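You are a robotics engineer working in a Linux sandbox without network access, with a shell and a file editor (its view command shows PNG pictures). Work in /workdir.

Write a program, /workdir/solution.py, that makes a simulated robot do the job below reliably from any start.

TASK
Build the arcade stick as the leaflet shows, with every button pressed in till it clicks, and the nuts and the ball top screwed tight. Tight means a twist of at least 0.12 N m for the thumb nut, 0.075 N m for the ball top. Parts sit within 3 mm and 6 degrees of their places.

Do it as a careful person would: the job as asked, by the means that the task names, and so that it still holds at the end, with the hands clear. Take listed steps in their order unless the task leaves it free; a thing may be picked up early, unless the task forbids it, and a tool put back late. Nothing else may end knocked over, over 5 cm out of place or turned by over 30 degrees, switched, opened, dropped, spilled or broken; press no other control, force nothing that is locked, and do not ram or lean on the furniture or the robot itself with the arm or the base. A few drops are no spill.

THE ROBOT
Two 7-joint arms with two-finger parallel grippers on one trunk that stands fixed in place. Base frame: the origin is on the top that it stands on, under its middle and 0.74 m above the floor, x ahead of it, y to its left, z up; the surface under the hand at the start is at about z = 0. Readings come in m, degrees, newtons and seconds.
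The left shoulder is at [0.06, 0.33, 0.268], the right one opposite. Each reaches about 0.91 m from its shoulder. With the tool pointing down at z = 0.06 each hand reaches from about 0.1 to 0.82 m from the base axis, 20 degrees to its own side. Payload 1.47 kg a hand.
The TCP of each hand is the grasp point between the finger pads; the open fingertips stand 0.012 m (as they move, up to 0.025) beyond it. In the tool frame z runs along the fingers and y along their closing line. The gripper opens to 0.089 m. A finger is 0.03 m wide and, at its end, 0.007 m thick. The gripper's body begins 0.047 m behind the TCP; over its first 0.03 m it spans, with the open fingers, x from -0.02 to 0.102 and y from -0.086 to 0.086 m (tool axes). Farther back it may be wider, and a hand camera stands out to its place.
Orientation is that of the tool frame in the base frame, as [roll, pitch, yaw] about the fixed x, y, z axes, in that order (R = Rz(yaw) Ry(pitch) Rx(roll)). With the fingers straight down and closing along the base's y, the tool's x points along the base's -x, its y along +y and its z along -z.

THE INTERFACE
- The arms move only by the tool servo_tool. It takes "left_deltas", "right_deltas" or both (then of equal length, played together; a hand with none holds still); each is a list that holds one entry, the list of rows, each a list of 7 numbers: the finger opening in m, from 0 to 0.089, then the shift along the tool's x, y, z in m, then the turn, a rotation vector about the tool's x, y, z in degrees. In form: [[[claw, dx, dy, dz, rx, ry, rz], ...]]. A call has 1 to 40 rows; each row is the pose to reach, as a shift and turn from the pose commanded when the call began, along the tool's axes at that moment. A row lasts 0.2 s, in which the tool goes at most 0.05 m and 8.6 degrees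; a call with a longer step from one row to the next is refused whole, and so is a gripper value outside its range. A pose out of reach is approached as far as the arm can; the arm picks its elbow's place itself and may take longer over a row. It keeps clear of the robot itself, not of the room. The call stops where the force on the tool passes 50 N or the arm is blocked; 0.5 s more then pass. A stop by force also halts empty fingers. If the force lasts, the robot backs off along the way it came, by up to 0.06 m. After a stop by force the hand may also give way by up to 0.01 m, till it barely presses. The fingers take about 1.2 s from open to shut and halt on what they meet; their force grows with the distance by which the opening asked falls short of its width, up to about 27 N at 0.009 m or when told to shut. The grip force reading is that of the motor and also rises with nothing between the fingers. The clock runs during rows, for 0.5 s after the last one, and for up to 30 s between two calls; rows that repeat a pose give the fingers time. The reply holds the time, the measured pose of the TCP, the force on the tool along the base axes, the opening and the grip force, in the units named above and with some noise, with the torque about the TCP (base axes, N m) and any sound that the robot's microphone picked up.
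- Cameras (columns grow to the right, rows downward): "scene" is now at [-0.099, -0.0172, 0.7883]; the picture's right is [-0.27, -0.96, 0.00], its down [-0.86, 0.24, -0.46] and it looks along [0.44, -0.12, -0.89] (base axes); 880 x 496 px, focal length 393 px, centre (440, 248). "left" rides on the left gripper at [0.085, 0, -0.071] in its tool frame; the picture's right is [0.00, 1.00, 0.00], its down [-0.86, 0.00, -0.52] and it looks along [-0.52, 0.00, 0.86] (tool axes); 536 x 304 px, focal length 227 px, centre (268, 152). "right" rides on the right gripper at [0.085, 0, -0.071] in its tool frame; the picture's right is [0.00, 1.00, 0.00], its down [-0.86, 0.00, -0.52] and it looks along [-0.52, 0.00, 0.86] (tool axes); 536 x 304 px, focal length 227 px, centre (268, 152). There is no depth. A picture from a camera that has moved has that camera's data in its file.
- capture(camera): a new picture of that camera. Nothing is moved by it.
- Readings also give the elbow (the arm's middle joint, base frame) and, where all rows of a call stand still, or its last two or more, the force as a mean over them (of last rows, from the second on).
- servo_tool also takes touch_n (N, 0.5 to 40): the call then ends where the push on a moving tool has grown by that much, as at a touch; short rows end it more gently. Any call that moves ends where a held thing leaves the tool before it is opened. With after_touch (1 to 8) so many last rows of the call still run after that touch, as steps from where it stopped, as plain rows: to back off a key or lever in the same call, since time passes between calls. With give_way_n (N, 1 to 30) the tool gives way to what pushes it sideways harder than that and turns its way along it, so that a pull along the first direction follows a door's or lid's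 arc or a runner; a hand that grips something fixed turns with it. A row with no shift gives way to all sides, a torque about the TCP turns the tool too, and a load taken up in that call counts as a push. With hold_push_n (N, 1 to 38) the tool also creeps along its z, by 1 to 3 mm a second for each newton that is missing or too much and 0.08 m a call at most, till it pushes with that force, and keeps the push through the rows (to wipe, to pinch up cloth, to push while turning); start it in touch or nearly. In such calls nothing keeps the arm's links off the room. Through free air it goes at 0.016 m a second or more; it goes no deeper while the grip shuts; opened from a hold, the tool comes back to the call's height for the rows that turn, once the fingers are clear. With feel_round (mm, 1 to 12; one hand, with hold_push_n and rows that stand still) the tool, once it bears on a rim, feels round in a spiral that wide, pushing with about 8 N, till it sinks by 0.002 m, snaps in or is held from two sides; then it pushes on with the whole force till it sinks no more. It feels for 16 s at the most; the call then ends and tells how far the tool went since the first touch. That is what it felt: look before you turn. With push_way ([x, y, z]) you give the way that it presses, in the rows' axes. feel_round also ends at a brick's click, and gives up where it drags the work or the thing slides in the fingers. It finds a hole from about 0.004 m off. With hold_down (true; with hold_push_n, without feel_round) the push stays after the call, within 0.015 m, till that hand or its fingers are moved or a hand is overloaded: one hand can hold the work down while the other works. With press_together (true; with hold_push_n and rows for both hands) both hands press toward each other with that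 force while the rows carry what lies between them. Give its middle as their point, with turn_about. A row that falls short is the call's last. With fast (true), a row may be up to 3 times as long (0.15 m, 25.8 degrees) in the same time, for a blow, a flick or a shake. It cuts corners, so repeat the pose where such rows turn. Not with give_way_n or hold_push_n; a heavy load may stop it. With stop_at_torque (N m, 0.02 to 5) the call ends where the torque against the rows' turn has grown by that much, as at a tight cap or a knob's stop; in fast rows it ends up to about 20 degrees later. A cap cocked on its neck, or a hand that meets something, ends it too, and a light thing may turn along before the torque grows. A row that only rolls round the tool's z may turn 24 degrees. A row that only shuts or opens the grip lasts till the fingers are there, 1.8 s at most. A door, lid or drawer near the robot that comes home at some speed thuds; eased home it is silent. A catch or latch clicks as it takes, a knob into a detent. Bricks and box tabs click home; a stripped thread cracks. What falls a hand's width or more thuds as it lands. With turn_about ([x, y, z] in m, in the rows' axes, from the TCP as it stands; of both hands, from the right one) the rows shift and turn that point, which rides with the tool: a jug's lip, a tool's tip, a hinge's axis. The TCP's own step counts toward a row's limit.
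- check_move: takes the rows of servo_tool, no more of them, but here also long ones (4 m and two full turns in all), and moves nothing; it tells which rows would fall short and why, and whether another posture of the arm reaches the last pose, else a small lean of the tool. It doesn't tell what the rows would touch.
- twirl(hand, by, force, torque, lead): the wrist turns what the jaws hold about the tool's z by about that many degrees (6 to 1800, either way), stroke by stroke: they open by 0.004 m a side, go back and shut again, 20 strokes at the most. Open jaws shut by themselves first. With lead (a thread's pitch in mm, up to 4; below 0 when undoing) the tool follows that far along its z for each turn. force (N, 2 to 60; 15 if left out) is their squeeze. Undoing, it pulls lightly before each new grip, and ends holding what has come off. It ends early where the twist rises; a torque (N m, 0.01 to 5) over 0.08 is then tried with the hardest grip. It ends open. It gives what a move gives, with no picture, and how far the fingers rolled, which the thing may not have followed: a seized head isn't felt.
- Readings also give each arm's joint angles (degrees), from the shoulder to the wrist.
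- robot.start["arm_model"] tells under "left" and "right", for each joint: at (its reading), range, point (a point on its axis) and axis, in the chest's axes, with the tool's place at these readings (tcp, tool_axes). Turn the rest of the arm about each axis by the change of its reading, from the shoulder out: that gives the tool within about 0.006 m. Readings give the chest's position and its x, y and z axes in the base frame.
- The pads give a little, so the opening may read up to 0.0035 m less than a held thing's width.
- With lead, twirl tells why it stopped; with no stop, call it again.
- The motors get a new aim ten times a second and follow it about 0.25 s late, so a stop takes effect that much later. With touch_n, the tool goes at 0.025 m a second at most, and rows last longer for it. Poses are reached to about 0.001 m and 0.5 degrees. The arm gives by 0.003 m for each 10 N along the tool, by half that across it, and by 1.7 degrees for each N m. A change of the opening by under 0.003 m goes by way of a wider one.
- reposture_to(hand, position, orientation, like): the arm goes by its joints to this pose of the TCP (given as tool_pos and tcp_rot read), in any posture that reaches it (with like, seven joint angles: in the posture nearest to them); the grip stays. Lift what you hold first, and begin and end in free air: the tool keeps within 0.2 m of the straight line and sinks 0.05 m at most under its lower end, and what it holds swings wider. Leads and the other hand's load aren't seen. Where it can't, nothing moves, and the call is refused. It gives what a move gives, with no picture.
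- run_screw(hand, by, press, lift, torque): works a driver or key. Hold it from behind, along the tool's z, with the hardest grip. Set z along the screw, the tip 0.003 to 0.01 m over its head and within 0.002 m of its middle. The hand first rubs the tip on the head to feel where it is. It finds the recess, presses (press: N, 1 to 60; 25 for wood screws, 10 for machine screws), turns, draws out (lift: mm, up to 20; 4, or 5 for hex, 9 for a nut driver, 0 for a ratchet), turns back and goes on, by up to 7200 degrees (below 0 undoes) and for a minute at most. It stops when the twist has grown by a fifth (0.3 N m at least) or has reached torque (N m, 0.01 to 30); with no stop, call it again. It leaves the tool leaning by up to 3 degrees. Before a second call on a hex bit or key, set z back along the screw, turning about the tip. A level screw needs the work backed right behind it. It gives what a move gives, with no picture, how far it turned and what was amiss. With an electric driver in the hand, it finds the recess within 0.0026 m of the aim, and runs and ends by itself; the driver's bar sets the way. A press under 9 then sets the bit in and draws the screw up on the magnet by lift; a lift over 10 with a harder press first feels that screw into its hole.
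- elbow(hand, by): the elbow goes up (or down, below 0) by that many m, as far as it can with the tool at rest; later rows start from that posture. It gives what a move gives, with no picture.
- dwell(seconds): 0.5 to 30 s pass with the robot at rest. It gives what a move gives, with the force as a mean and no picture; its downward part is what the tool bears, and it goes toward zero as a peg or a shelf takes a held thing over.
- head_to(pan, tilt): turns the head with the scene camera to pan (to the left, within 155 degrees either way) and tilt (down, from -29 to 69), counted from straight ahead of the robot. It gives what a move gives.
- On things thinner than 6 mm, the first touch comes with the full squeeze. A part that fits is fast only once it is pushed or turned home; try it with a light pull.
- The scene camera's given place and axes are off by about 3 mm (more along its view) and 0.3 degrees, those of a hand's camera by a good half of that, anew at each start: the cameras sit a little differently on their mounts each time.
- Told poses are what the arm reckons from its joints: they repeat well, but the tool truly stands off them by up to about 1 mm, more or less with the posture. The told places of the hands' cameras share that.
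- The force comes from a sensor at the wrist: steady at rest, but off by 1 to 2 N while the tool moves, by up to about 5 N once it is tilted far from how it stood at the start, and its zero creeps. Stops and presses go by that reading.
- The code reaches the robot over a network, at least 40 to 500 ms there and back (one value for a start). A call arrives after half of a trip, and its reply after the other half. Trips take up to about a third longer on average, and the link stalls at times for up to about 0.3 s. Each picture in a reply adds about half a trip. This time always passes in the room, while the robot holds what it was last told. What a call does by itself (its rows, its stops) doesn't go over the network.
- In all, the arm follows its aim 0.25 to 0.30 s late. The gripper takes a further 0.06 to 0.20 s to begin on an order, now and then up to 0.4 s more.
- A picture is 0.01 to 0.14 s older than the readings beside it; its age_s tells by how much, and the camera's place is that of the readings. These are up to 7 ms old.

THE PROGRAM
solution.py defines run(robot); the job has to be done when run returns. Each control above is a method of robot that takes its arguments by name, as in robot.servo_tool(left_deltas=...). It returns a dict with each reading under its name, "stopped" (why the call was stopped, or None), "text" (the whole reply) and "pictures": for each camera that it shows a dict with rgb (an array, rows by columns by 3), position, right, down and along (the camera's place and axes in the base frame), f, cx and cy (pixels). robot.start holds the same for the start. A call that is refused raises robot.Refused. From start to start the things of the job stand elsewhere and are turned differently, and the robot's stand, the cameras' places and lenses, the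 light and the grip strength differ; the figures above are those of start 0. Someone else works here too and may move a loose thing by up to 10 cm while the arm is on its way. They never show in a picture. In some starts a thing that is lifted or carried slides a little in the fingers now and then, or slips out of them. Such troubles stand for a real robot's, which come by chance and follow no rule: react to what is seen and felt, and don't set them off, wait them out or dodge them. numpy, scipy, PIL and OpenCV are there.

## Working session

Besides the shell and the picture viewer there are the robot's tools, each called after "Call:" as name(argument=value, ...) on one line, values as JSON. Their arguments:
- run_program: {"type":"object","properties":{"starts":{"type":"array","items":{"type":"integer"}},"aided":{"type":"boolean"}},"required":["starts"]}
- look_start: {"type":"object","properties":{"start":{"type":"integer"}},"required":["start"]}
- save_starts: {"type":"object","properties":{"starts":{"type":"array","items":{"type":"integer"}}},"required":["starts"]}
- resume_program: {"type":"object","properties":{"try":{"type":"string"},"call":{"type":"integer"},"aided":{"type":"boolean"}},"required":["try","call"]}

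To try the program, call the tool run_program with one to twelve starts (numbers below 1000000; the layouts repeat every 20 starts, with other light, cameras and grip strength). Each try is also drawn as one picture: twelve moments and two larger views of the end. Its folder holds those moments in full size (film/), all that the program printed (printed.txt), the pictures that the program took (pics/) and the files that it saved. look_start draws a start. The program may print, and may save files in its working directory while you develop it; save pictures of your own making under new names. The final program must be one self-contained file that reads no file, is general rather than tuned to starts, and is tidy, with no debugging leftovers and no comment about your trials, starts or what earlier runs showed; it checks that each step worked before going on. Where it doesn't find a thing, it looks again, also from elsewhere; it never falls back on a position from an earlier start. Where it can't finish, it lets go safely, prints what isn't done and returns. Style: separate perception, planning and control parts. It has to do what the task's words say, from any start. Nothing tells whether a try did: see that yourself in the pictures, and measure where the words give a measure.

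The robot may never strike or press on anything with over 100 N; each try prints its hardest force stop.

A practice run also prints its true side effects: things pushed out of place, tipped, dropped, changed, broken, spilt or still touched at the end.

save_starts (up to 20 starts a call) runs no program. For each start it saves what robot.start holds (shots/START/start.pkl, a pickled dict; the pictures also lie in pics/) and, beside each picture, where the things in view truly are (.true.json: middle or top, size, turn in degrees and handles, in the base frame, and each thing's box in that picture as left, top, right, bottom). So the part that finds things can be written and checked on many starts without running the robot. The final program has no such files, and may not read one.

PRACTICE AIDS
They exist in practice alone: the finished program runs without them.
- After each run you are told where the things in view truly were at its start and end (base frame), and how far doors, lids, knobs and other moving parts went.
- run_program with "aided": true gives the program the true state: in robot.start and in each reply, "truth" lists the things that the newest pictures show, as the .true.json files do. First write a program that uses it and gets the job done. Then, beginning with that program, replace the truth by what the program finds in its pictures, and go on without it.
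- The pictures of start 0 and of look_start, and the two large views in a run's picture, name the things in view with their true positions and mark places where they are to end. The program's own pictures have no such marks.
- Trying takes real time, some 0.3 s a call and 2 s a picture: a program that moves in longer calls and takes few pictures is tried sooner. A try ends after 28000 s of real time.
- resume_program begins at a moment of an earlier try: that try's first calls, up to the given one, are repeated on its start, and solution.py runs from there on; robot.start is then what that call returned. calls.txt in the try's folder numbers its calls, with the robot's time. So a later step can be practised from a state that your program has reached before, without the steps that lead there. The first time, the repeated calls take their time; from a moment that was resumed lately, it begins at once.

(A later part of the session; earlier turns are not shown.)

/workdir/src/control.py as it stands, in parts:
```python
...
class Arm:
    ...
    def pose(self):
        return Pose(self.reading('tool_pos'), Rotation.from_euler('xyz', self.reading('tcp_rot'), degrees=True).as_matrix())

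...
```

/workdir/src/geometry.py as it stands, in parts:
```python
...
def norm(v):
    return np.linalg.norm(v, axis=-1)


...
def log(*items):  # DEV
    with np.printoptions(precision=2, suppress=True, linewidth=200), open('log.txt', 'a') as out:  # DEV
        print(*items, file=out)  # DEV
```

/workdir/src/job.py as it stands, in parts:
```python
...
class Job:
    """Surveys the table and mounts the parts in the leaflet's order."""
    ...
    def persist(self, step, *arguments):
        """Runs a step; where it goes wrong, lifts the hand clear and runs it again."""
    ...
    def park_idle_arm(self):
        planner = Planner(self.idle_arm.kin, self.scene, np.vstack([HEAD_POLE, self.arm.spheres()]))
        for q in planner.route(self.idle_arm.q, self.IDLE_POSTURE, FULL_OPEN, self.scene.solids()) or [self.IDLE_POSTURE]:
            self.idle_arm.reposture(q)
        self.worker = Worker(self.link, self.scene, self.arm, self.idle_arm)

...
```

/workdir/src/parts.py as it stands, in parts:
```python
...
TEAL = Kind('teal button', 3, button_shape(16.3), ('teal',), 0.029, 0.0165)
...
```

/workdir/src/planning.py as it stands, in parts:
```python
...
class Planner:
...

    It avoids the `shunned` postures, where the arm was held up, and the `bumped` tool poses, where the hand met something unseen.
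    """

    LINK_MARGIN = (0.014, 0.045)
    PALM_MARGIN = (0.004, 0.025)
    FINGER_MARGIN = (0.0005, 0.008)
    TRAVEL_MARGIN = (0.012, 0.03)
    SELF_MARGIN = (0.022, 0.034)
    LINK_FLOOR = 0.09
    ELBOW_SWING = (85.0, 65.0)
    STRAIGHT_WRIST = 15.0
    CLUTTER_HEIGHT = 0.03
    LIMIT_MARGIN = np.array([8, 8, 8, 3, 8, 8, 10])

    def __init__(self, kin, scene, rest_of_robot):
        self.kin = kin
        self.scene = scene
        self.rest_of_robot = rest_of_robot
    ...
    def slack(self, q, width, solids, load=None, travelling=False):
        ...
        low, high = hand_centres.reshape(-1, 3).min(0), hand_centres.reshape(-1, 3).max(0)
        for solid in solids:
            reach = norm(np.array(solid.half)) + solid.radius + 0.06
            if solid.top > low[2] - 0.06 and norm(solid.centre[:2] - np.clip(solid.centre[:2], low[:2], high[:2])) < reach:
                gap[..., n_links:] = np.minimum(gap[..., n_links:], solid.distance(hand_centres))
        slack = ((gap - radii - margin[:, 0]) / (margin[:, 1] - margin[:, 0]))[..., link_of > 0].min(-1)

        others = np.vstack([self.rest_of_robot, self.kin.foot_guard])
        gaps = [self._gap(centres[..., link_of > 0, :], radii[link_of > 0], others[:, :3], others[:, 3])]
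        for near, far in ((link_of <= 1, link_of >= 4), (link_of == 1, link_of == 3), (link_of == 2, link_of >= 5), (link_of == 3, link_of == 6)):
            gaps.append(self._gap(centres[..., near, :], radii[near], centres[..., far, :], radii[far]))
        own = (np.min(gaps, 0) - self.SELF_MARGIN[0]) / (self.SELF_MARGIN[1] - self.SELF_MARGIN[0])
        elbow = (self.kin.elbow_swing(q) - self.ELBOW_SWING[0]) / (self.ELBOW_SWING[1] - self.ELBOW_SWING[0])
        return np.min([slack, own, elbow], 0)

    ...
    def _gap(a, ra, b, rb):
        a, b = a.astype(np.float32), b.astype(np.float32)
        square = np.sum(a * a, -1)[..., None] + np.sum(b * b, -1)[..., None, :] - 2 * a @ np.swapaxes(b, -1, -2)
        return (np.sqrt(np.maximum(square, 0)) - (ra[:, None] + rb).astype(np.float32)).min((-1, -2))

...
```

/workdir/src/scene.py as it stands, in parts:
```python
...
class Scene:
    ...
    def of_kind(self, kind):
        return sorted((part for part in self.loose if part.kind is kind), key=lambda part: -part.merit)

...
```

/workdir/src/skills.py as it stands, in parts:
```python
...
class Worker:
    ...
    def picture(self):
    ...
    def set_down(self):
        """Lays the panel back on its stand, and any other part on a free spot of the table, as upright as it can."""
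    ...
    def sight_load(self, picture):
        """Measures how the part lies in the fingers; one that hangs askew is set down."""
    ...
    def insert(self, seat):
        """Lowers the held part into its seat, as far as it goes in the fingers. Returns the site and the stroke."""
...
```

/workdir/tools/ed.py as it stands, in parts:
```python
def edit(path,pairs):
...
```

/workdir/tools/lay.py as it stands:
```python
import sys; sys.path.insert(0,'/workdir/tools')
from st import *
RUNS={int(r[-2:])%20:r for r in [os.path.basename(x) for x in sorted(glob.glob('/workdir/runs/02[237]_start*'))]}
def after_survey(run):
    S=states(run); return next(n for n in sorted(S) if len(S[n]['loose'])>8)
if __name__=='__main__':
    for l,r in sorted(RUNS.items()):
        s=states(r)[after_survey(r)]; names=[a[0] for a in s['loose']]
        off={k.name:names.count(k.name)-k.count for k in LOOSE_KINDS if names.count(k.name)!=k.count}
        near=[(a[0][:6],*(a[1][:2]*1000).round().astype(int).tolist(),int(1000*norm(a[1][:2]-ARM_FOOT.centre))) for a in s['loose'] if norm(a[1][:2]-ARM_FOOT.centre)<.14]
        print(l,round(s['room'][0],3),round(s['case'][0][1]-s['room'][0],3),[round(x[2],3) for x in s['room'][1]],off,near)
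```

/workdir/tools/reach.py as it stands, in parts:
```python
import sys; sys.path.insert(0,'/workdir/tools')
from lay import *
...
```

```bash
cd /workdir && cat tools/reach.py tools/par.sh tools/ed.py tools/build.py; python3 - <<'EOF'
import sys; sys.path.insert(0,'/workdir/tools')
from ed import edit
edit('planning.py',[("gaps = [self._gap(centres[..., link_of > 0, :], radii[link_of > 0], others[:, :3], others[:, 3])]",
"gaps = [self._gap(centres[..., link_of > 0, :], np.maximum(radii, self.FINGER_BULK)[link_of > 0], others[:, :3], others[:, 3])]"),
("    SELF_MARGIN = (0.022, 0.034)\n","    SELF_MARGIN = (0.022, 0.034)\n    FINGER_BULK = 0.009\n")])
EOF
grep -n FINGER_BULK src/planning.py
```

```text
import sys; sys.path.insert(0,'/workdir/tools')
from lay import *
def best(P,options,q0,width,solids,rise,load=None,spin=0,slanted=False):
    for site in itertools.islice(P.sites(options,q0,width,solids,rise,load,spin,slanted),8):
        if P.route(q0,site.q,width,P.scene.solids(),load) is not None: return site
def show(a): return f"{a and round(a.cost,1)}{'f' if a and a.q[5]<15 else ''}{'b' if a and abs(a.q[1])>62 else ''}"
def setup(l):
    run=RUNS[l]; p=get(run,after_survey(run)); P=planner(p); sc=p.scene; sc.room.wall_y=round(sc.case.p[1],2)-0.414
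    q0=next(P.sites([(Pose(sc.case.p+(0.04,0.03,.17),tool_down(h)),0) for h in (150,180,210)],None,.04,[],0)).q
    return p,P,sc,q0
def layout(l,limit=8.0):
    p,P,sc,q0=setup(l); out=[]
    for kind,spot in STEPS:
        own=[x for x in sc.candidates(kind) if x.kind is kind]; seat=seat_at(kind,spot)
        if own:
            part=own[0]; r=[]
            for m in manners(part,3):
                r.append(best(P,m.options,q0,m.width+m.play,sc.solids(part),.095,slanted=not m.direct))
                if r[-1] and r[-1].cost<limit: break
            else: out.append(f"{kind.name[:6]}{(part.pose.p[:2]*1000).round().astype(int).tolist()} "+'/'.join(map(show,r)))
            sc.take(part)
        sc.mounted.append((kind,seat))
    print(l,'; '.join(out),flush=True)
if __name__=='__main__':
    for l in eval(sys.argv[1]):
        if l in RUNS: layout(l)
#!/bin/bash
export OMP_NUM_THREADS=1 OPENBLAS_NUM_THREADS=1
python3 /workdir/tools/$1 'range(0,20,2)' > /tmp/r0.txt 2>&1 & python3 /workdir/tools/$1 'range(1,20,2)' > /tmp/r1.txt 2>&1; wait; sort -n -s /tmp/r0.txt /tmp/r1.txt
def edit(path,pairs):
    path='/workdir/src/'+path; s=open(path).read()
    for a,b in pairs:
        if isinstance(a,tuple):
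            assert s.count(a[0])==1,(path,a[0],s.count(a[0])); i=s.index(a[0]); j=s.index(a[1],i) if a[1] else len(s); s=s[:i]+b+s[j:]
        else:
            assert s.count(a)==1,(path,a,s.count(a)); s=s.replace(a,b)
    open(path,'w').write(s)
"""build.py [dev] : concatenates src into solution.py; without 'dev' strips the DEV lines."""
import sys,re
dev='dev' in sys.argv
order='geometry robot_model parts vision finders scene planning grasps control skills job'.split()
head='"""Builds the arcade stick with the right arm, guided by its hand camera and its sense of touch."""\n'
out=[]
for name in order:
    lines=open(f'/workdir/src/{name}.py').read().split('\n')
    lines=[l for l in lines if not re.match(r'from (%s) import \*'%'|'.join(order),l)]
    if not dev: lines=[l for l in lines if not l.rstrip().endswith('# DEV')]
    out.append('\n'.join(lines).strip('\n'))
text=head+'\n\n\n'.join(out)+'\n'
for a in sys.argv[1:]:
    if a.endswith('.py'): text+='\n\n'+open(a).read()
compile(text,'solution.py','exec')
open('/workdir/solution.py','w').write(text); print(len(text.split('\n')),'lines')
27:    FINGER_BULK = 0.009
67:        gaps = [self._gap(centres[..., link_of > 0, :], np.maximum(radii, self.FINGER_BULK)[link_of > 0], others[:, :3], others[:, 3])]
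```

```bash
cd /workdir && cat > exp/drag3.py <<'EOF'
TIME_CAP=800
def run(robot):
    job=Job(robot); job.park_idle_arm(); job.persist(job.survey); w=job.worker; sc=job.scene
    others=[p.pose.p for p in sorted(sc.of_kind(TEAL),key=lambda x:x.pose.p[0])[1:]]
    sc.candidates=lambda kind:[p for p in sc.of_kind(kind) if all(norm(p.pose.p-o)>.012 for o in others)]
    log('STEP',job.link.calls,job.link.reply['time'])
    try:
        job.persist(job.fetch,TEAL); log('FETCHED',job.link.reply['time']); w.sight_load(w.picture()); w.set_down(); print('taken',job.link.reply['time'])
    except Trouble as e: print('gave up',e)
EOF
python3 tools/build.py dev exp/drag3.py; (time tools/par.sh reach.py) 2>&1 | tail -26
```

```text
2559 lines
0 
1 
2 
3 
4 
5 
6 
7 
8 
10 
11 
12 
13 
14 
15 shaft [154, -316] None/None/19.7b
16 
17 
18 
19 teal b[83, -412] None/None/None; white [139, -285] None/None/10.0

real	1m50.025s
user	3m14.270s
sys	0m16.041s
```

Call:
run_program(starts=[19,59,79,99], aided=true)

```text
start 19: the program crashed; ended at 816 s after 110 calls; force stops 0; side effects: none; picture: runs/045_start19/film.png
truly, at the start (base frame, m): encoder board middle [0.408, -0.062, 0.006], turned -75.0 degrees; lever unit middle [0.439, 0.048, 0.042], turned -158.0 degrees; control panel middle [0.231, 0.168, 0.014], turned -27.0 degrees; shaft sleeve middle [0.367, 0.015, 0.019], turned 13.0 degrees; dust washer middle [0.527, 0.083, 0.011], turned 105.0 degrees; thumb nut middle [0.416, -0.446, 0.008], turned -42.0 degrees; thumb nut middle [0.417, -0.175, 0.008], turned -85.0 degrees; thumb nut middle [0.3, -0.338, 0.008], turned -58.0 degrees; thumb nut middle [0.319, -0.222, 0.008], turned 158.0 degrees; orange button middle [0.021, -0.168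, 0.014], turned -110.0 degrees; orange button middle [0.103, -0.069, 0.014], turned 55.0 degrees; orange button middle [0.196, -0.337, 0.014], turned 116.0 degrees; teal button middle [0.35, -0.282, 0.014], turned -153.0 degrees; white button middle [0.486, -0.271, 0.014], turned 158.0 degrees; white button middle [0.493, -0.09, 0.014], turned -56.0 degrees; white button middle [0.141, -0.284, 0.014], turned -73.0 degrees
truly, at the end (base frame, m): encoder board middle [0.408, -0.062, 0.006], turned -75.0 degrees; lever unit middle [0.439, 0.048, 0.042], turned -158.0 degrees; control panel middle [0.231, 0.168, 0.014], turned -27.0 degrees; shaft sleeve middle [0.367, 0.015, 0.019], turned 13.0 degrees; dust washer middle [0.527, 0.083, 0.011], turned 105.0 degrees; thumb nut middle [0.416, -0.446, 0.008], turned -42.0 degrees; thumb nut middle [0.417, -0.175, 0.008], turned -85.0 degrees; thumb nut middle [0.3, -0.338, 0.008], turned -58.0 degrees; thumb nut middle [0.319, -0.222, 0.008], turned 158.0 degrees; orange button middle [0.021, -0.168, 0.014], turned -110.0 degrees; orange button middle [0.103, -0.069, 0.014], turned 55.0 degrees; teal button middle [0.082, -0.412, 0.014], turned 135.0 degrees; teal button middle [0.35, -0.282, 0.014], turned -153.0 degrees; white button middle [0.486, -0.271, 0.014], turned 158.0 degrees; white button middle [0.493, -0.09, 0.014], turned -56.0 degrees; white button middle [0.141, -0.284, 0.014], turned -73.0 degrees
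Traceback (most recent call last):
  File "solution.py", line 2557, in run
    job.persist(job.fetch,TEAL); log('FETCHED',job.link.reply['time']); w.sight_load(w.picture()); w.set_down(); print('taken',job.link.reply['time'])
    ~~~~~~~~~~~^^^^^^^^^^^^^^^^
  File "solution.py", line 2370, in persist
    return step(*arguments)
  File "solution.py", line 2481, in fetch
    part, site, manner = self.go_for(kind, reluctance)
                         ~~~~~~~~~~~^^^^^^^^^^^^^^^^^^
  File "solution.py", line 2467, in go_for
    if reached := self.worker.approach(part, ways):
                  ~~~~~~~~~~~~~~~~~~~~^^^^^^^^^^^^
  File "solution.py", line 2065, in approach
    site = self.travel(*plan)
  File "solution.py", line 1984, in travel
    self.go_by_joints(q, site.hover if q is route[-1] else None)
    ~~~~~~~~~~~~~~~~~^^^^^^^^^^^^^^^^^^^^^^^^^^^^^^^^^^^^^^^^^^^
  File "solution.py", line 1991, in go_by_joints
    stopped = self.arm.reposture(q, pose)
  File "solution.py", line 1828, in reposture
    reply = self.call('reposture_to', position=pose.p.tolist(), like=q.tolist(),
  File "solution.py", line 1787, in call
    reply = self.link.call(name, hand=self.side, **arguments)
  File "solution.py", line 1848, in call
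    if self.reply['time'] > TIME_CAP: raise SystemError('time cap')  # DEV
                                      ^^^^^^^^^^^^^^^^^^^^^^^^^^^^^
SystemError: time cap

start 59: the program crashed; ended at 802 s after 110 calls; force stops 0; side effects: none; picture: runs/045_start59/film.png
truly, at the start (base frame, m): encoder board middle [0.408, -0.062, 0.006], turned -75.0 degrees; lever unit middle [0.439, 0.048, 0.042], turned -158.0 degrees; control panel middle [0.231, 0.169, 0.014], turned -27.0 degrees; shaft sleeve middle [0.367, 0.015, 0.019], turned 13.0 degrees; dust washer middle [0.527, 0.083, 0.011], turned 105.0 degrees; thumb nut middle [0.416, -0.446, 0.008], turned -42.0 degrees; thumb nut middle [0.417, -0.175, 0.008], turned -85.0 degrees; thumb nut middle [0.3, -0.338, 0.008], turned -58.0 degrees; thumb nut middle [0.319, -0.222, 0.008], turned 158.0 degrees; orange button middle [0.021, -0.168, 0.014], turned -110.0 degrees; orange button middle [0.103, -0.069, 0.014], turned 55.0 degrees; teal button middle [0.269, -0.424, 0.014], turned -138.0 degrees; teal button middle [0.35, -0.282, 0.014], turned -153.0 degrees; white button middle [0.486, -0.271, 0.014], turned 158.0 degrees; white button middle [0.493, -0.09, 0.014], turned -56.0 degrees; ball top middle [0.242, -0.24, 0.016], turned 61.0 degrees
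truly, at the end (base frame, m): encoder board middle [0.408, -0.062, 0.006], turned -75.0 degrees; lever unit middle [0.439, 0.048, 0.042], turned -158.0 degrees; control panel middle [0.231, 0.169, 0.014], turned -27.0 degrees; shaft sleeve middle [0.367, 0.015, 0.019], turned 13.0 degrees; dust washer middle [0.527, 0.083, 0.011], turned 105.0 degrees; thumb nut middle [0.416, -0.446, 0.008], turned -42.0 degrees; thumb nut middle [0.417, -0.175, 0.008], turned -85.0 degrees; thumb nut middle [0.3, -0.338, 0.008], turned -58.0 degrees; thumb nut middle [0.319, -0.222, 0.008], turned 158.0 degrees; orange button middle [0.021, -0.168, 0.014], turned -110.0 degrees; orange button middle [0.103, -0.069, 0.014], turned 55.0 degrees; teal button middle [0.083, -0.412, 0.014], turned 135.0 degrees; teal button middle [0.35, -0.282, 0.014], turned -153.0 degrees; white button middle [0.486, -0.271, 0.014], turned 158.0 degrees; white button middle [0.493, -0.09, 0.014], turned -56.0 degrees; white button middle [0.141, -0.284, 0.014], turned -73.0 degrees
Traceback (most recent call last):
  File "solution.py", line 2557, in run
    job.persist(job.fetch,TEAL); log('FETCHED',job.link.reply['time']); w.sight_load(w.picture()); w.set_down(); print('taken',job.link.reply['time'])
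    ~~~~~~~~~~~^^^^^^^^^^^^^^^^
  File "solution.py", line 2370, in persist
    return step(*arguments)
  File "solution.py", line 2481, in fetch
    part, site, manner = self.go_for(kind, reluctance)
                         ~~~~~~~~~~~^^^^^^^^^^^^^^^^^^
  File "solution.py", line 2467, in go_for
    if reached := self.worker.approach(part, ways):
                  ~~~~~~~~~~~~~~~~~~~~^^^^^^^^^^^^
  File "solution.py", line 2065, in approach
    site = self.travel(*plan)
  File "solution.py", line 1984, in travel
    self.go_by_joints(q, site.hover if q is route[-1] else None)
    ~~~~~~~~~~~~~~~~~^^^^^^^^^^^^^^^^^^^^^^^^^^^^^^^^^^^^^^^^^^^
  File "solution.py", line 1991, in go_by_joints
    stopped = self.arm.reposture(q, pose)
  File "solution.py", line 1828, in reposture
    reply = self.call('reposture_to', position=pose.p.tolist(), like=q.tolist(),
  File "solution.py", line 1787, in call
    reply = self.link.call(name, hand=self.side, **arguments)
  File "solution.py", line 1848, in call
    if self.reply['time'] > TIME_CAP: raise SystemError('time cap')  # DEV
                                      ^^^^^^^^^^^^^^^^^^^^^^^^^^^^^
SystemError: time cap

start 79: the program ran to its end; ended at 665 s after 259 calls; force stops 0; side effects: none; picture: runs/045_start79/film.png
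truly, at the start (base frame, m): encoder board middle [0.408, -0.062, 0.006], turned -75.0 degrees; lever unit middle [0.439, 0.048, 0.042], turned -158.0 degrees; control panel middle [0.231, 0.169, 0.014], turned -27.0 degrees; shaft sleeve middle [0.367, 0.015, 0.019], turned 13.0 degrees; dust washer middle [0.527, 0.083, 0.011], turned 105.0 degrees; thumb nut middle [0.416, -0.446, 0.008], turned -42.0 degrees; thumb nut middle [0.417, -0.175, 0.008], turned -85.0 degrees; thumb nut middle [0.3, -0.338, 0.008], turned -58.0 degrees; thumb nut middle [0.319, -0.222, 0.008], turned 158.0 degrees; orange button middle [0.021, -0.168, 0.014], turned -110.0 degrees; orange button middle [0.103, -0.069, 0.014], turned 55.0 degrees; teal button middle [0.35, -0.282, 0.014], turned -153.0 degrees; white button middle [0.486, -0.271, 0.014], turned 158.0 degrees; white button middle [0.493, -0.09, 0.014], turned -56.0 degrees; white button middle [0.141, -0.284, 0.014], turned -73.0 degrees; ball top middle [0.242, -0.24, 0.016], turned 61.0 degrees
truly, at the end (base frame, m): encoder board middle [0.408, -0.062, 0.006], turned -75.0 degrees; lever unit middle [0.439, 0.048, 0.042], turned -158.0 degrees; control panel middle [0.231, 0.169, 0.014], turned -27.0 degrees; shaft sleeve middle [0.367, 0.015, 0.019], turned 13.0 degrees; dust washer middle [0.527, 0.083, 0.011], turned 105.0 degrees; thumb nut middle [0.416, -0.446, 0.008], turned -42.0 degrees; thumb nut middle [0.417, -0.175, 0.008], turned -85.0 degrees; thumb nut middle [0.3, -0.338, 0.008], turned -58.0 degrees; thumb nut middle [0.319, -0.222, 0.008], turned 158.0 degrees; orange button middle [0.021, -0.168, 0.014], turned -110.0 degrees; orange button middle [0.103, -0.069, 0.014], turned 55.0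 degrees; orange button middle [0.196, -0.337, 0.014], turned 116.0 degrees; teal button middle [0.35, -0.282, 0.014], turned -153.0 degrees; white button middle [0.486, -0.271, 0.014], turned 158.0 degrees; white button middle [0.493, -0.09, 0.014], turned -56.0 degrees; white button middle [0.141, -0.284, 0.014], turned -73.0 degrees
gave up a step makes no headway

start 99: the program ran to its end; ended at 311 s after 150 calls; force stops 0; side effects: none; picture: runs/045_start99/film.png
truly, at the start (base frame, m): encoder board middle [0.408, -0.062, 0.006], turned -75.0 degrees; lever unit middle [0.439, 0.048, 0.042], turned -158.0 degrees; control panel middle [0.231, 0.168, 0.014], turned -27.0 degrees; shaft sleeve middle [0.367, 0.015, 0.019], turned 13.0 degrees; dust washer middle [0.527, 0.083, 0.011], turned 105.0 degrees; thumb nut middle [0.416, -0.446, 0.008], turned -42.0 degrees; thumb nut middle [0.417, -0.175, 0.008], turned -85.0 degrees; thumb nut middle [0.3, -0.338, 0.008], turned -58.0 degrees; thumb nut middle [0.319, -0.222, 0.008], turned 158.0 degrees; orange button middle [0.021, -0.168, 0.014], turned -110.0 degrees; orange button middle [0.103, -0.069, 0.014], turned 55.0 degrees; orange button middle [0.196, -0.337, 0.014], turned 116.0 degrees; teal button middle [0.35, -0.282, 0.014], turned -153.0 degrees; white button middle [0.486, -0.271, 0.014], turned 158.0 degrees; white button middle [0.493, -0.09, 0.014], turned -56.0 degrees; white button middle [0.141, -0.284, 0.014], turned -73.0 degrees
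truly, at the end (base frame, m): encoder board middle [0.408, -0.062, 0.006], turned -75.0 degrees; lever unit middle [0.439, 0.048, 0.042], turned -158.0 degrees; control panel middle [0.231, 0.168, 0.014], turned -27.0 degrees; shaft sleeve middle [0.367, 0.015, 0.019], turned 13.0 degrees; dust washer middle [0.527, 0.083, 0.011], turned 105.0 degrees; thumb nut middle [0.416, -0.446, 0.008], turned -42.0 degrees; thumb nut middle [0.417, -0.175, 0.008], turned -85.0 degrees; thumb nut middle [0.3, -0.338, 0.008], turned -58.0 degrees; thumb nut middle [0.319, -0.222, 0.008], turned 158.0 degrees; orange button middle [0.021, -0.168, 0.014], turned -110.0 degrees; orange button middle [0.103, -0.069, 0.014], turned 55.0 degrees; orange button middle [0.196, -0.337, 0.014], turned 116.0 degrees; teal button middle [0.269, -0.425, 0.014], turned -138.0 degrees; teal button middle [0.426, 0.134, 0.014], turned 57.0 degrees; teal button middle [0.35, -0.282, 0.014], turned -153.0 degrees; white button middle [0.486, -0.271, 0.014], turned 158.0 degrees
taken 311.0
```

```bash
cd /workdir; for r in runs/045_start19 runs/045_start99; do echo == $r; sed -n '/STEP/,$p' $r/log.txt | cut -c1-200 | head -70; done
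```

```text
== runs/045_start19
STEP 36 59.8
 no grasp teal button [  82.81 -411.86    0.  ]
 approach teal button [  82.81 -411.86    0.  ] leaning 55 16.5 0.004 0.0 0.0 [0.06 0.   0.  ]
  picture 41 97.3 [ 149.9 -409.5  146.9] [-42. -20.  35. 158.  -9.  90. -92.]
   seen [  82.88 -411.66    0.  ] 0.0 0.94 TRUE [82, -412, 14] yaw 135.0 tilt 0 z [0.0, 0.029]
   replan
 no grasp teal button [  82.88 -411.66    0.  ]
 approach teal button [  82.88 -411.66    0.  ] leaning 55 14.7 0.004 0.0 0.0 [0.06 0.   0.  ]
  picture 44 129.8 [ 149.9 -409.5  146.9] [-42. -20.  35. 158.  -9.  90. -92.]
   seen [  82.68 -411.83    0.  ] 0.0 0.91 TRUE [82, -412, 14] yaw 135.0 tilt 0 z [0.0, 0.029]
   replan
 no grasp teal button [  82.68 -411.83    0.  ]
 approach teal button [  82.68 -411.83    0.  ] leaning 55 14.6 0.004 0.0 0.0 [0.06 0.   0.  ]
  picture 47 162.4 [ 149.9 -409.5  146.9] [-42. -20.  35. 158.  -9.  90. -92.]
   seen [  82.65 -411.75    0.  ] 0.0 0.86 TRUE [82, -412, 14] yaw 135.0 tilt 0 z [0.0, 0.029]
   replan
 no grasp teal button [  82.65 -411.75    0.  ]
 approach teal button [  82.65 -411.75    0.  ] leaning 55 14.7 0.004 0.0 0.0 [0.06 0.   0.  ]
  picture 50 195.0 [ 149.9 -409.5  147. ] [-42. -20.  35. 158.  -9.  90. -92.]
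   seen [  82.63 -411.85    0.  ] 0.0 0.95 TRUE [82, -412, 14] yaw 135.0 tilt 0 z [0.0, 0.029]
   replan
 no grasp teal button [  82.63 -411.85    0.  ]
 approach teal button [  82.63 -411.85    0.  ] leaning 55 14.6 0.004 0.0 0.0 [0.06 0.   0.  ]
  picture 53 226.7 [ 149.9 -409.5  147. ] [-42. -20.  35. 158.  -9.  90. -92.]
   seen [  82.67 -411.77    0.  ] 0.0 0.91 TRUE [82, -412, 14] yaw 135.0 tilt 0 z [0.0, 0.029]
   replan
 no grasp teal button [  82.67 -411.77    0.  ]
 approach teal button [  82.67 -411.77    0.  ] leaning 55 14.7 0.004 0.0 0.0 [0.06 0.   0.  ]
  picture 56 259.1 [ 149.9 -409.5  147. ] [-42. -20.  35. 158.  -9.  90. -92.]
   seen [  82.64 -411.76    0.  ] 0.0 0.93 TRUE [82, -412, 14] yaw 135.0 tilt 0 z [0.0, 0.029]
   replan
 no grasp teal button [  82.64 -411.76    0.  ]
 approach teal button [  82.64 -411.76    0.  ] leaning 55 14.7 0.004 0.0 0.0 [0.06 0.   0.  ]
  picture 59 291.6 [ 149.9 -409.5  146.9] [-42. -20.  35. 158.  -9.  90. -92.]
   seen [  82.79 -411.72    0.  ] 0.0 0.9 TRUE [82, -412, 14] yaw 135.0 tilt 0 z [0.0, 0.029]
   replan
 no grasp teal button [  82.79 -411.72    0.  ]
 approach teal button [  82.79 -411.72    0.  ] leaning 55 14.7 0.004 0.0 0.0 [0.06 0.   0.  ]
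  picture 62 319.9 [ 149.9 -409.5  146.9] [-42. -20.  35. 158.  -9.  90. -92.]
   seen [  82.8  -411.72    0.  ] 0.0 0.93 TRUE [82, -412, 14] yaw 135.0 tilt 0 z [0.0, 0.029]
   replan
TROUBLE the teal button could not be taken 62
 no grasp teal button [  82.8  -411.72    0.  ]
 approach teal button [  82.8  -411.72    0.  ] leaning 55 14.8 0.004 0.0 0.0 [0.06 0.   0.  ]
  picture 66 353.5 [ 149.3 -409.4  147.1] [-41. -20.  34. 158. -10.  91. -91.]
   seen [  82.82 -411.95    0.  ] 0.0 0.9 TRUE [82, -412, 14] yaw 135.0 tilt 0 z [0.0, 0.029]
   replan
 no grasp teal button [  82.82 -411.95    0.  ]
 approach teal button [  82.82 -411.95    0.  ] leaning 55 14.4 0.004 0.0 0.0 [0.06 0.   0.  ]
  picture 69 386.0 [ 149.3 -409.4  147.1] [-41. -20.  34. 158. -10.  91. -91.]
   seen [  82.93 -411.9     0.  ] 0.0 0.91 TRUE [82, -412, 14] yaw 135.0 tilt 0 z [0.0, 0.029]
   replan
 no grasp teal button [  82.93 -411.9     0.  ]
 approach teal button [  82.93 -411.9     0.  ] leaning 55 14.4 0.004 0.0 0.0 [0.06 0.   0.  ]
  picture 72 416.6 [ 149.3 -409.4  147. ] [-41. -20.  34. 158. -10.  91. -91.]
   seen [  82.84 -411.83    0.  ] 0.0 0.9 TRUE [82, -412, 14] yaw 135.0 tilt 0 z [0.0, 0.029]
   replan
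 no grasp teal button [  82.84 -411.83    0.  ]
 approach teal button [  82.84 -411.83    0.  ] leaning 55 14.5 0.004 0.0 0.0 [0.06 0.   0.  ]
  picture 75 447.6 [ 149.3 -409.4  147. ] [-41. -20.  34. 158. -10.  91. -91.]
   seen [  82.97 -411.84    0.  ] 0.0 0.91 TRUE [82, -412, 14] yaw 135.0 tilt 0 z [0.0, 0.029]
   replan
 no grasp teal button [  82.97 -411.84    0.  ]
 approach teal button [  82.97 -411.84    0.  ] leaning 55 14.5 0.004 0.0 0.0 [0.06 0.   0.  ]
  picture 78 479.4 [ 149.3 -409.4  147. ] [-41. -20.  34. 158. -10.  91. -91.]
   seen [  82.91 -411.78    0.  ] 0.0 0.91 TRUE [82, -412, 14] yaw 135.0 tilt 0 z [0.0, 0.029]
   replan
 no grasp teal button [  82.91 -411.78    0.  ]
 approach teal button [  82.91 -411.78    0.  ] leaning 55 14.6 0.004 0.0 0.0 [0.06 0.   0.  ]
  picture 81 510.8 [ 149.3 -409.4  147. ] [-41. -20.  34. 158. -10.  91. -91.]
== runs/045_start99
STEP 36 54.8
 no grasp teal button [  82.4  -411.12    0.  ]
 approach teal button [  82.4  -411.12    0.  ] leaning 55 17.3 0.004 0.0 0.0 [0.06 0.   0.  ]
  picture 42 94.0 [ 149.7 -419.6  145.4] [  96.   43. -107.  156.    8.   90. -124.]
   seen [  83.04 -410.83    0.  ] 0.0 1.0 TRUE [82, -412, 14] yaw 135.0 tilt 0 z [0.0, 0.029]
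   dragged [ 60.64  -0.42 -20.1 ] [-0.4  0.   0. ] [  62.   36.  -68.  154.   16.   68. -117.]
SEEK teal button [ 142.94 -411.73] 46
  picture 51 117.5 [ 215.1 -370.4  169.5] [ 135.   33. -128.  152.    0.   89.  143.]
   strays teal button [(92, -407, 17, 93, 0.76, 1.0)]
  picture 54 122.0 [ 229.1 -415.5   74.6] [ 142.   21. -128.  167.  -21.   59.  144.]
  picture 58 127.8 [ 192.4 -330.1   86.4] [ 105.   58. -114.  165.   44.   93.  154.]
   identify teal button [  92.73 -407.32   15.49] axis [ 1.    0.01 -0.02] 91.1 0.67 1.0
    TRUE [106, -409, 16] yaw 97.0 tilt 84 z [-0.009, 0.04]
 no grasp teal button [  92.73 -407.32   15.49]
 approach teal button [  92.73 -407.32   15.49] leaning 55 13.4 0.004 0.0 0.0 [0.06 0.   0.  ]
  picture 63 159.4 [ 161.  -411.7  146. ] [  98.   42. -106.  154.    8.   90. -124.]
   fallen seen [-0.02  0.44  0.  ] 0.76 1.0
   seen [  92.71 -406.88   15.49] -3.3 2.0 TRUE [106, -409, 16] yaw 97.0 tilt 84 z [-0.009, 0.04]
   dragged [59.78 -0.74 -9.24] [-0.3 -0.1  0.1] [  65.   36.  -71.  153.   15.   72. -116.]
SEEK teal button [ 152.96 -407.4 ] 67
  picture 72 182.3 [ 183.8 -389.5  185.2] [ 137.   60. -140.  162.    8.   90.  122.]
   strays teal button [(137, -407, 0, 0, 0.53, 1.0), (137, -406, 36, 176, 0.51, 1.0)]
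  picture 75 186.4 [ 189.7 -376.5  103.3] [ 128.   32. -116.  161.    6.   77.  143.]
   identify teal button [ 135.68 -406.01   30.71] axis [ 0.01 -0.03 -1.  ] 178.3 0.59 1.0
    TRUE [135, -408, 14] yaw 59.0 tilt 180 z [0.0, 0.029]
 approach teal button [ 135.68 -406.01   30.71] leaning 53 34.0 0.0328 0.007 0.0 [0. 0. 0.]
  picture 79 194.7 [ 195.1 -407.1  125.7] [ 84.  34. -97. 148.  10.  89. 145.]
   fallen seen [ 0.28 -0.17  0.  ] 0.58 1.0
   seen [ 135.96 -406.18   30.71] 0.0 2.0 TRUE [135, -408, 14] yaw 59.0 tilt 180 z [0.0, 0.029]
   grip 0.0325 [ 0.2   0.53 -0.01]
  picture 87 211.9 [ 409.7 -240.8  124.4] [ 116.   41. -118.  159.   86.   67.   59.]
     # 89 servo_tool 216.4 ['stopped in row 4 touch'] [-0.6 -0.3  1. ]
   set down [ 409.72 -240.17   17.56] 90 37 fall 1.6
SEEK teal button [ 409.72 -240.17] 91
  picture 95 224.1 [ 425.7 -240.9  188.2] [ 146.   37. -132.  151.   34.   45.  -11.]
   strays teal button [(411, -239, 22, 92, 0.53, 1.0)]
  picture 98 228.2 [ 436.5 -215.2  128. ] [ 142.   10. -125.  141.   12.   46.  -22.]
  picture 101 232.7 [ 428.2 -244.4  127.6] [ 132.   18. -119.  144.   21.   47.   57.]
  picture 104 236.9 [ 398.8 -237.   127.8] [ 133.   28. -118.  148.   33.   51.  140.]
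   identify teal button [ 408.8  -238.47   14.2 ] axis [0.47 0.88 0.09] 84.6 0.58 1.0
    TRUE [415, -227, 16] yaw 155.0 tilt 84 z [-0.007, 0.039]
 approach teal button [ 408.8  -238.47   14.2 ] leaning 48 7.9 0.0328 0.014 0.0 [0. 0. 0.]
  picture 108 243.6 [ 443.9 -172.4  126.8] [ 62.  35. -34.  98.  -7.  93. 147.]
   fallen seen [-0.07  0.    0.  ] 0.7 1.0
   seen [ 408.73 -238.47   14.2 ] -0.0 2.0 TRUE [415, -227, 16] yaw 155.0 tilt 84 z [-0.007, 0.039]
   grip 0.0333 [-0.42  0.49 -0.2 ]
  picture 116 259.9 [417.4 147.  130.1] [ 68.  47.  -6.  68. -26.  86. -51.]
     # 118 servo_tool 264.7 ['stopped in row 5 touch'] [-0.1 -0.6  0.2]
   set down [424.93 134.61   1.41] 0 37 fall 1.4
SEEK teal button [424.93 134.61] 120
  picture 124 273.8 [388.5 134.5 185.5] [ 72.  13. -10. 114. -37.  44.  88.]
   strays teal button [(424, 136, 0, 0, 0.63, 1.0), (424, 137, -3, 2, 0.62, 1.0)]
  picture 127 277.7 [442.3 125.2 120.3] [41. 30. 10. 94. -6. 56. 84.]
  picture 130 281.9 [434.4 155.2 119.9] [45. 34.  9. 88. -6. 58. -4.]
  picture 133 286.1 [405.4 146.7 120.4] [ 43.  30.  14.  96.  -8.  55. -91.]
   identify teal button [425.36 136.71   0.3 ] axis [-0.06 -0.06  1.  ] 4.6 0.65 1.0
    TRUE [425, 135, 14] yaw 58.0 tilt 0 z [0.0, 0.029]
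 approach teal button [425.36 136.71   0.  ]  0 0.2 0.0328 0.014 0.0 [0. 0. 0.]
  picture 137 291.2 [425.3 136.7 135.3] [ 49.  28.   3.  94.  -2.  57. -97.]
   fallen seen [ 0.07 -1.46  0.  ] 0.66 1.0
   seen [425.43 135.25   0.  ] 0.0 2.0 TRUE [425, 135, 14] yaw 58.0 tilt 0 z [0.0, 0.029]
   grip 0.0328 [-0.53 -0.55  0.23]
FETCHED 299.1
  picture 143 300.1 [424.9 134.6 135.2] [ 48.  28.   5.  94.  -3.  57. -96.]
      held0 [-0.95  0.43  0.  ] 0.68 slid [-0.6   0.26 -0.51] 0.68
   held [ 1.04 -0.1  -0.  ] [424.48 135.58  94.9 ] -0.1 lean 0.0 0.68 0.85 TRUE [425, 135, 109] yaw 57.0 tilt 0 z [0.095, 0.124]
  picture 146 303.2 [425.1 133.9 135.2] [ 48.  28.   5.  95.  -3.  57. -96.]
     # 148 servo_tool 308.4 ['stopped in row 5 touch'] [-0.1 -0.5  0.1]
   set down [425.48 135.38  -0.1 ] 0 0 fall -0.1
```

```bash
cd /workdir && for r in runs/045_start79; do echo == $r; sed -n '/STEP/,$p' $r/log.txt | grep -v picture | cut -c1-200 | head -90; done;  sed -n '/STEP/,$p' runs/045_start59/log.txt | cut -c1-200 | head -12
```

```text
== runs/045_start79
STEP 36 60.8
 no grasp teal button [  84.89 -411.74    0.  ]
 approach teal button [  84.89 -411.74    0.  ] leaning 55 15.0 0.004 0.0 0.0 [0.06 0.   0.  ]
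   seen [  84.4  -410.86    0.  ] 0.0 0.99 TRUE [83, -412, 14] yaw 135.0 tilt 0 z [0.0, 0.029]
   dragged [ 59.83   0.03 -21.4 ] [0.1 0.  0.1] [  65.   37.  -68.  155.   16.   67. -118.]
SEEK teal button [ 144.22 -410.74] 46
   strays teal button [(91, -395, 12, 86, 0.62, 1.0)]
   identify teal button [  93.22 -396.69   15.65] axis [ 0.98  0.18 -0.04] 92.3 0.56 1.0
    TRUE [106, -395, 16] yaw 96.0 tilt 84 z [-0.007, 0.038]
 no grasp teal button [  93.22 -396.69   15.65]
 no grasp teal button [  93.22 -396.69   15.65]
TROUBLE no teal button is to be seen within reach 97
 no grasp teal button [  93.22 -396.69   15.65]
 no grasp teal button [  93.22 -396.69   15.65]
TROUBLE no teal button is to be seen within reach 133
 no grasp teal button [  93.22 -396.69   15.65]
 no grasp teal button [  93.22 -396.69   15.65]
TROUBLE no teal button is to be seen within reach 169
 no grasp teal button [  93.22 -396.69   15.65]
 no grasp teal button [  93.22 -396.69   15.65]
TROUBLE no teal button is to be seen within reach 205
 no grasp teal button [  93.22 -396.69   15.65]
 no grasp teal button [  93.22 -396.69   15.65]
TROUBLE no teal button is to be seen within reach 241
 no grasp teal button [  93.22 -396.69   15.65]
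 no grasp teal button [  93.22 -396.69   15.65]
TROUBLE a step makes no headway 259
STEP 36 55.6
 no grasp teal button [  82.78 -411.72    0.  ]
 approach teal button [  82.78 -411.72    0.  ] leaning 55 16.6 0.004 0.0 0.0 [0.06 0.   0.  ]
  picture 41 93.3 [ 149.3 -408.8  146.9] [-41. -21.  35. 158.  -9.  91. -91.]
   seen [  83.08 -411.85    0.  ] 0.0 0.91 TRUE [83, -412, 14] yaw 135.0 tilt 0 z [0.0, 0.029]
   replan
 no grasp teal button [  83.08 -411.85    0.  ]
 approach teal button [  83.08 -411.85    0.  ] leaning 55 14.3 0.004 0.0 0.0 [0.06 0.   0.  ]
  picture 44 126.0 [ 149.3 -410.   147.3] [-41. -21.  35. 158. -10.  90. -92.]
   seen [  82.78 -412.2     0.  ] 0.0 0.88 TRUE [83, -412, 14] yaw 135.0 tilt 0 z [0.0, 0.029]
   replan
 no grasp teal button [  82.78 -412.2     0.  ]
```

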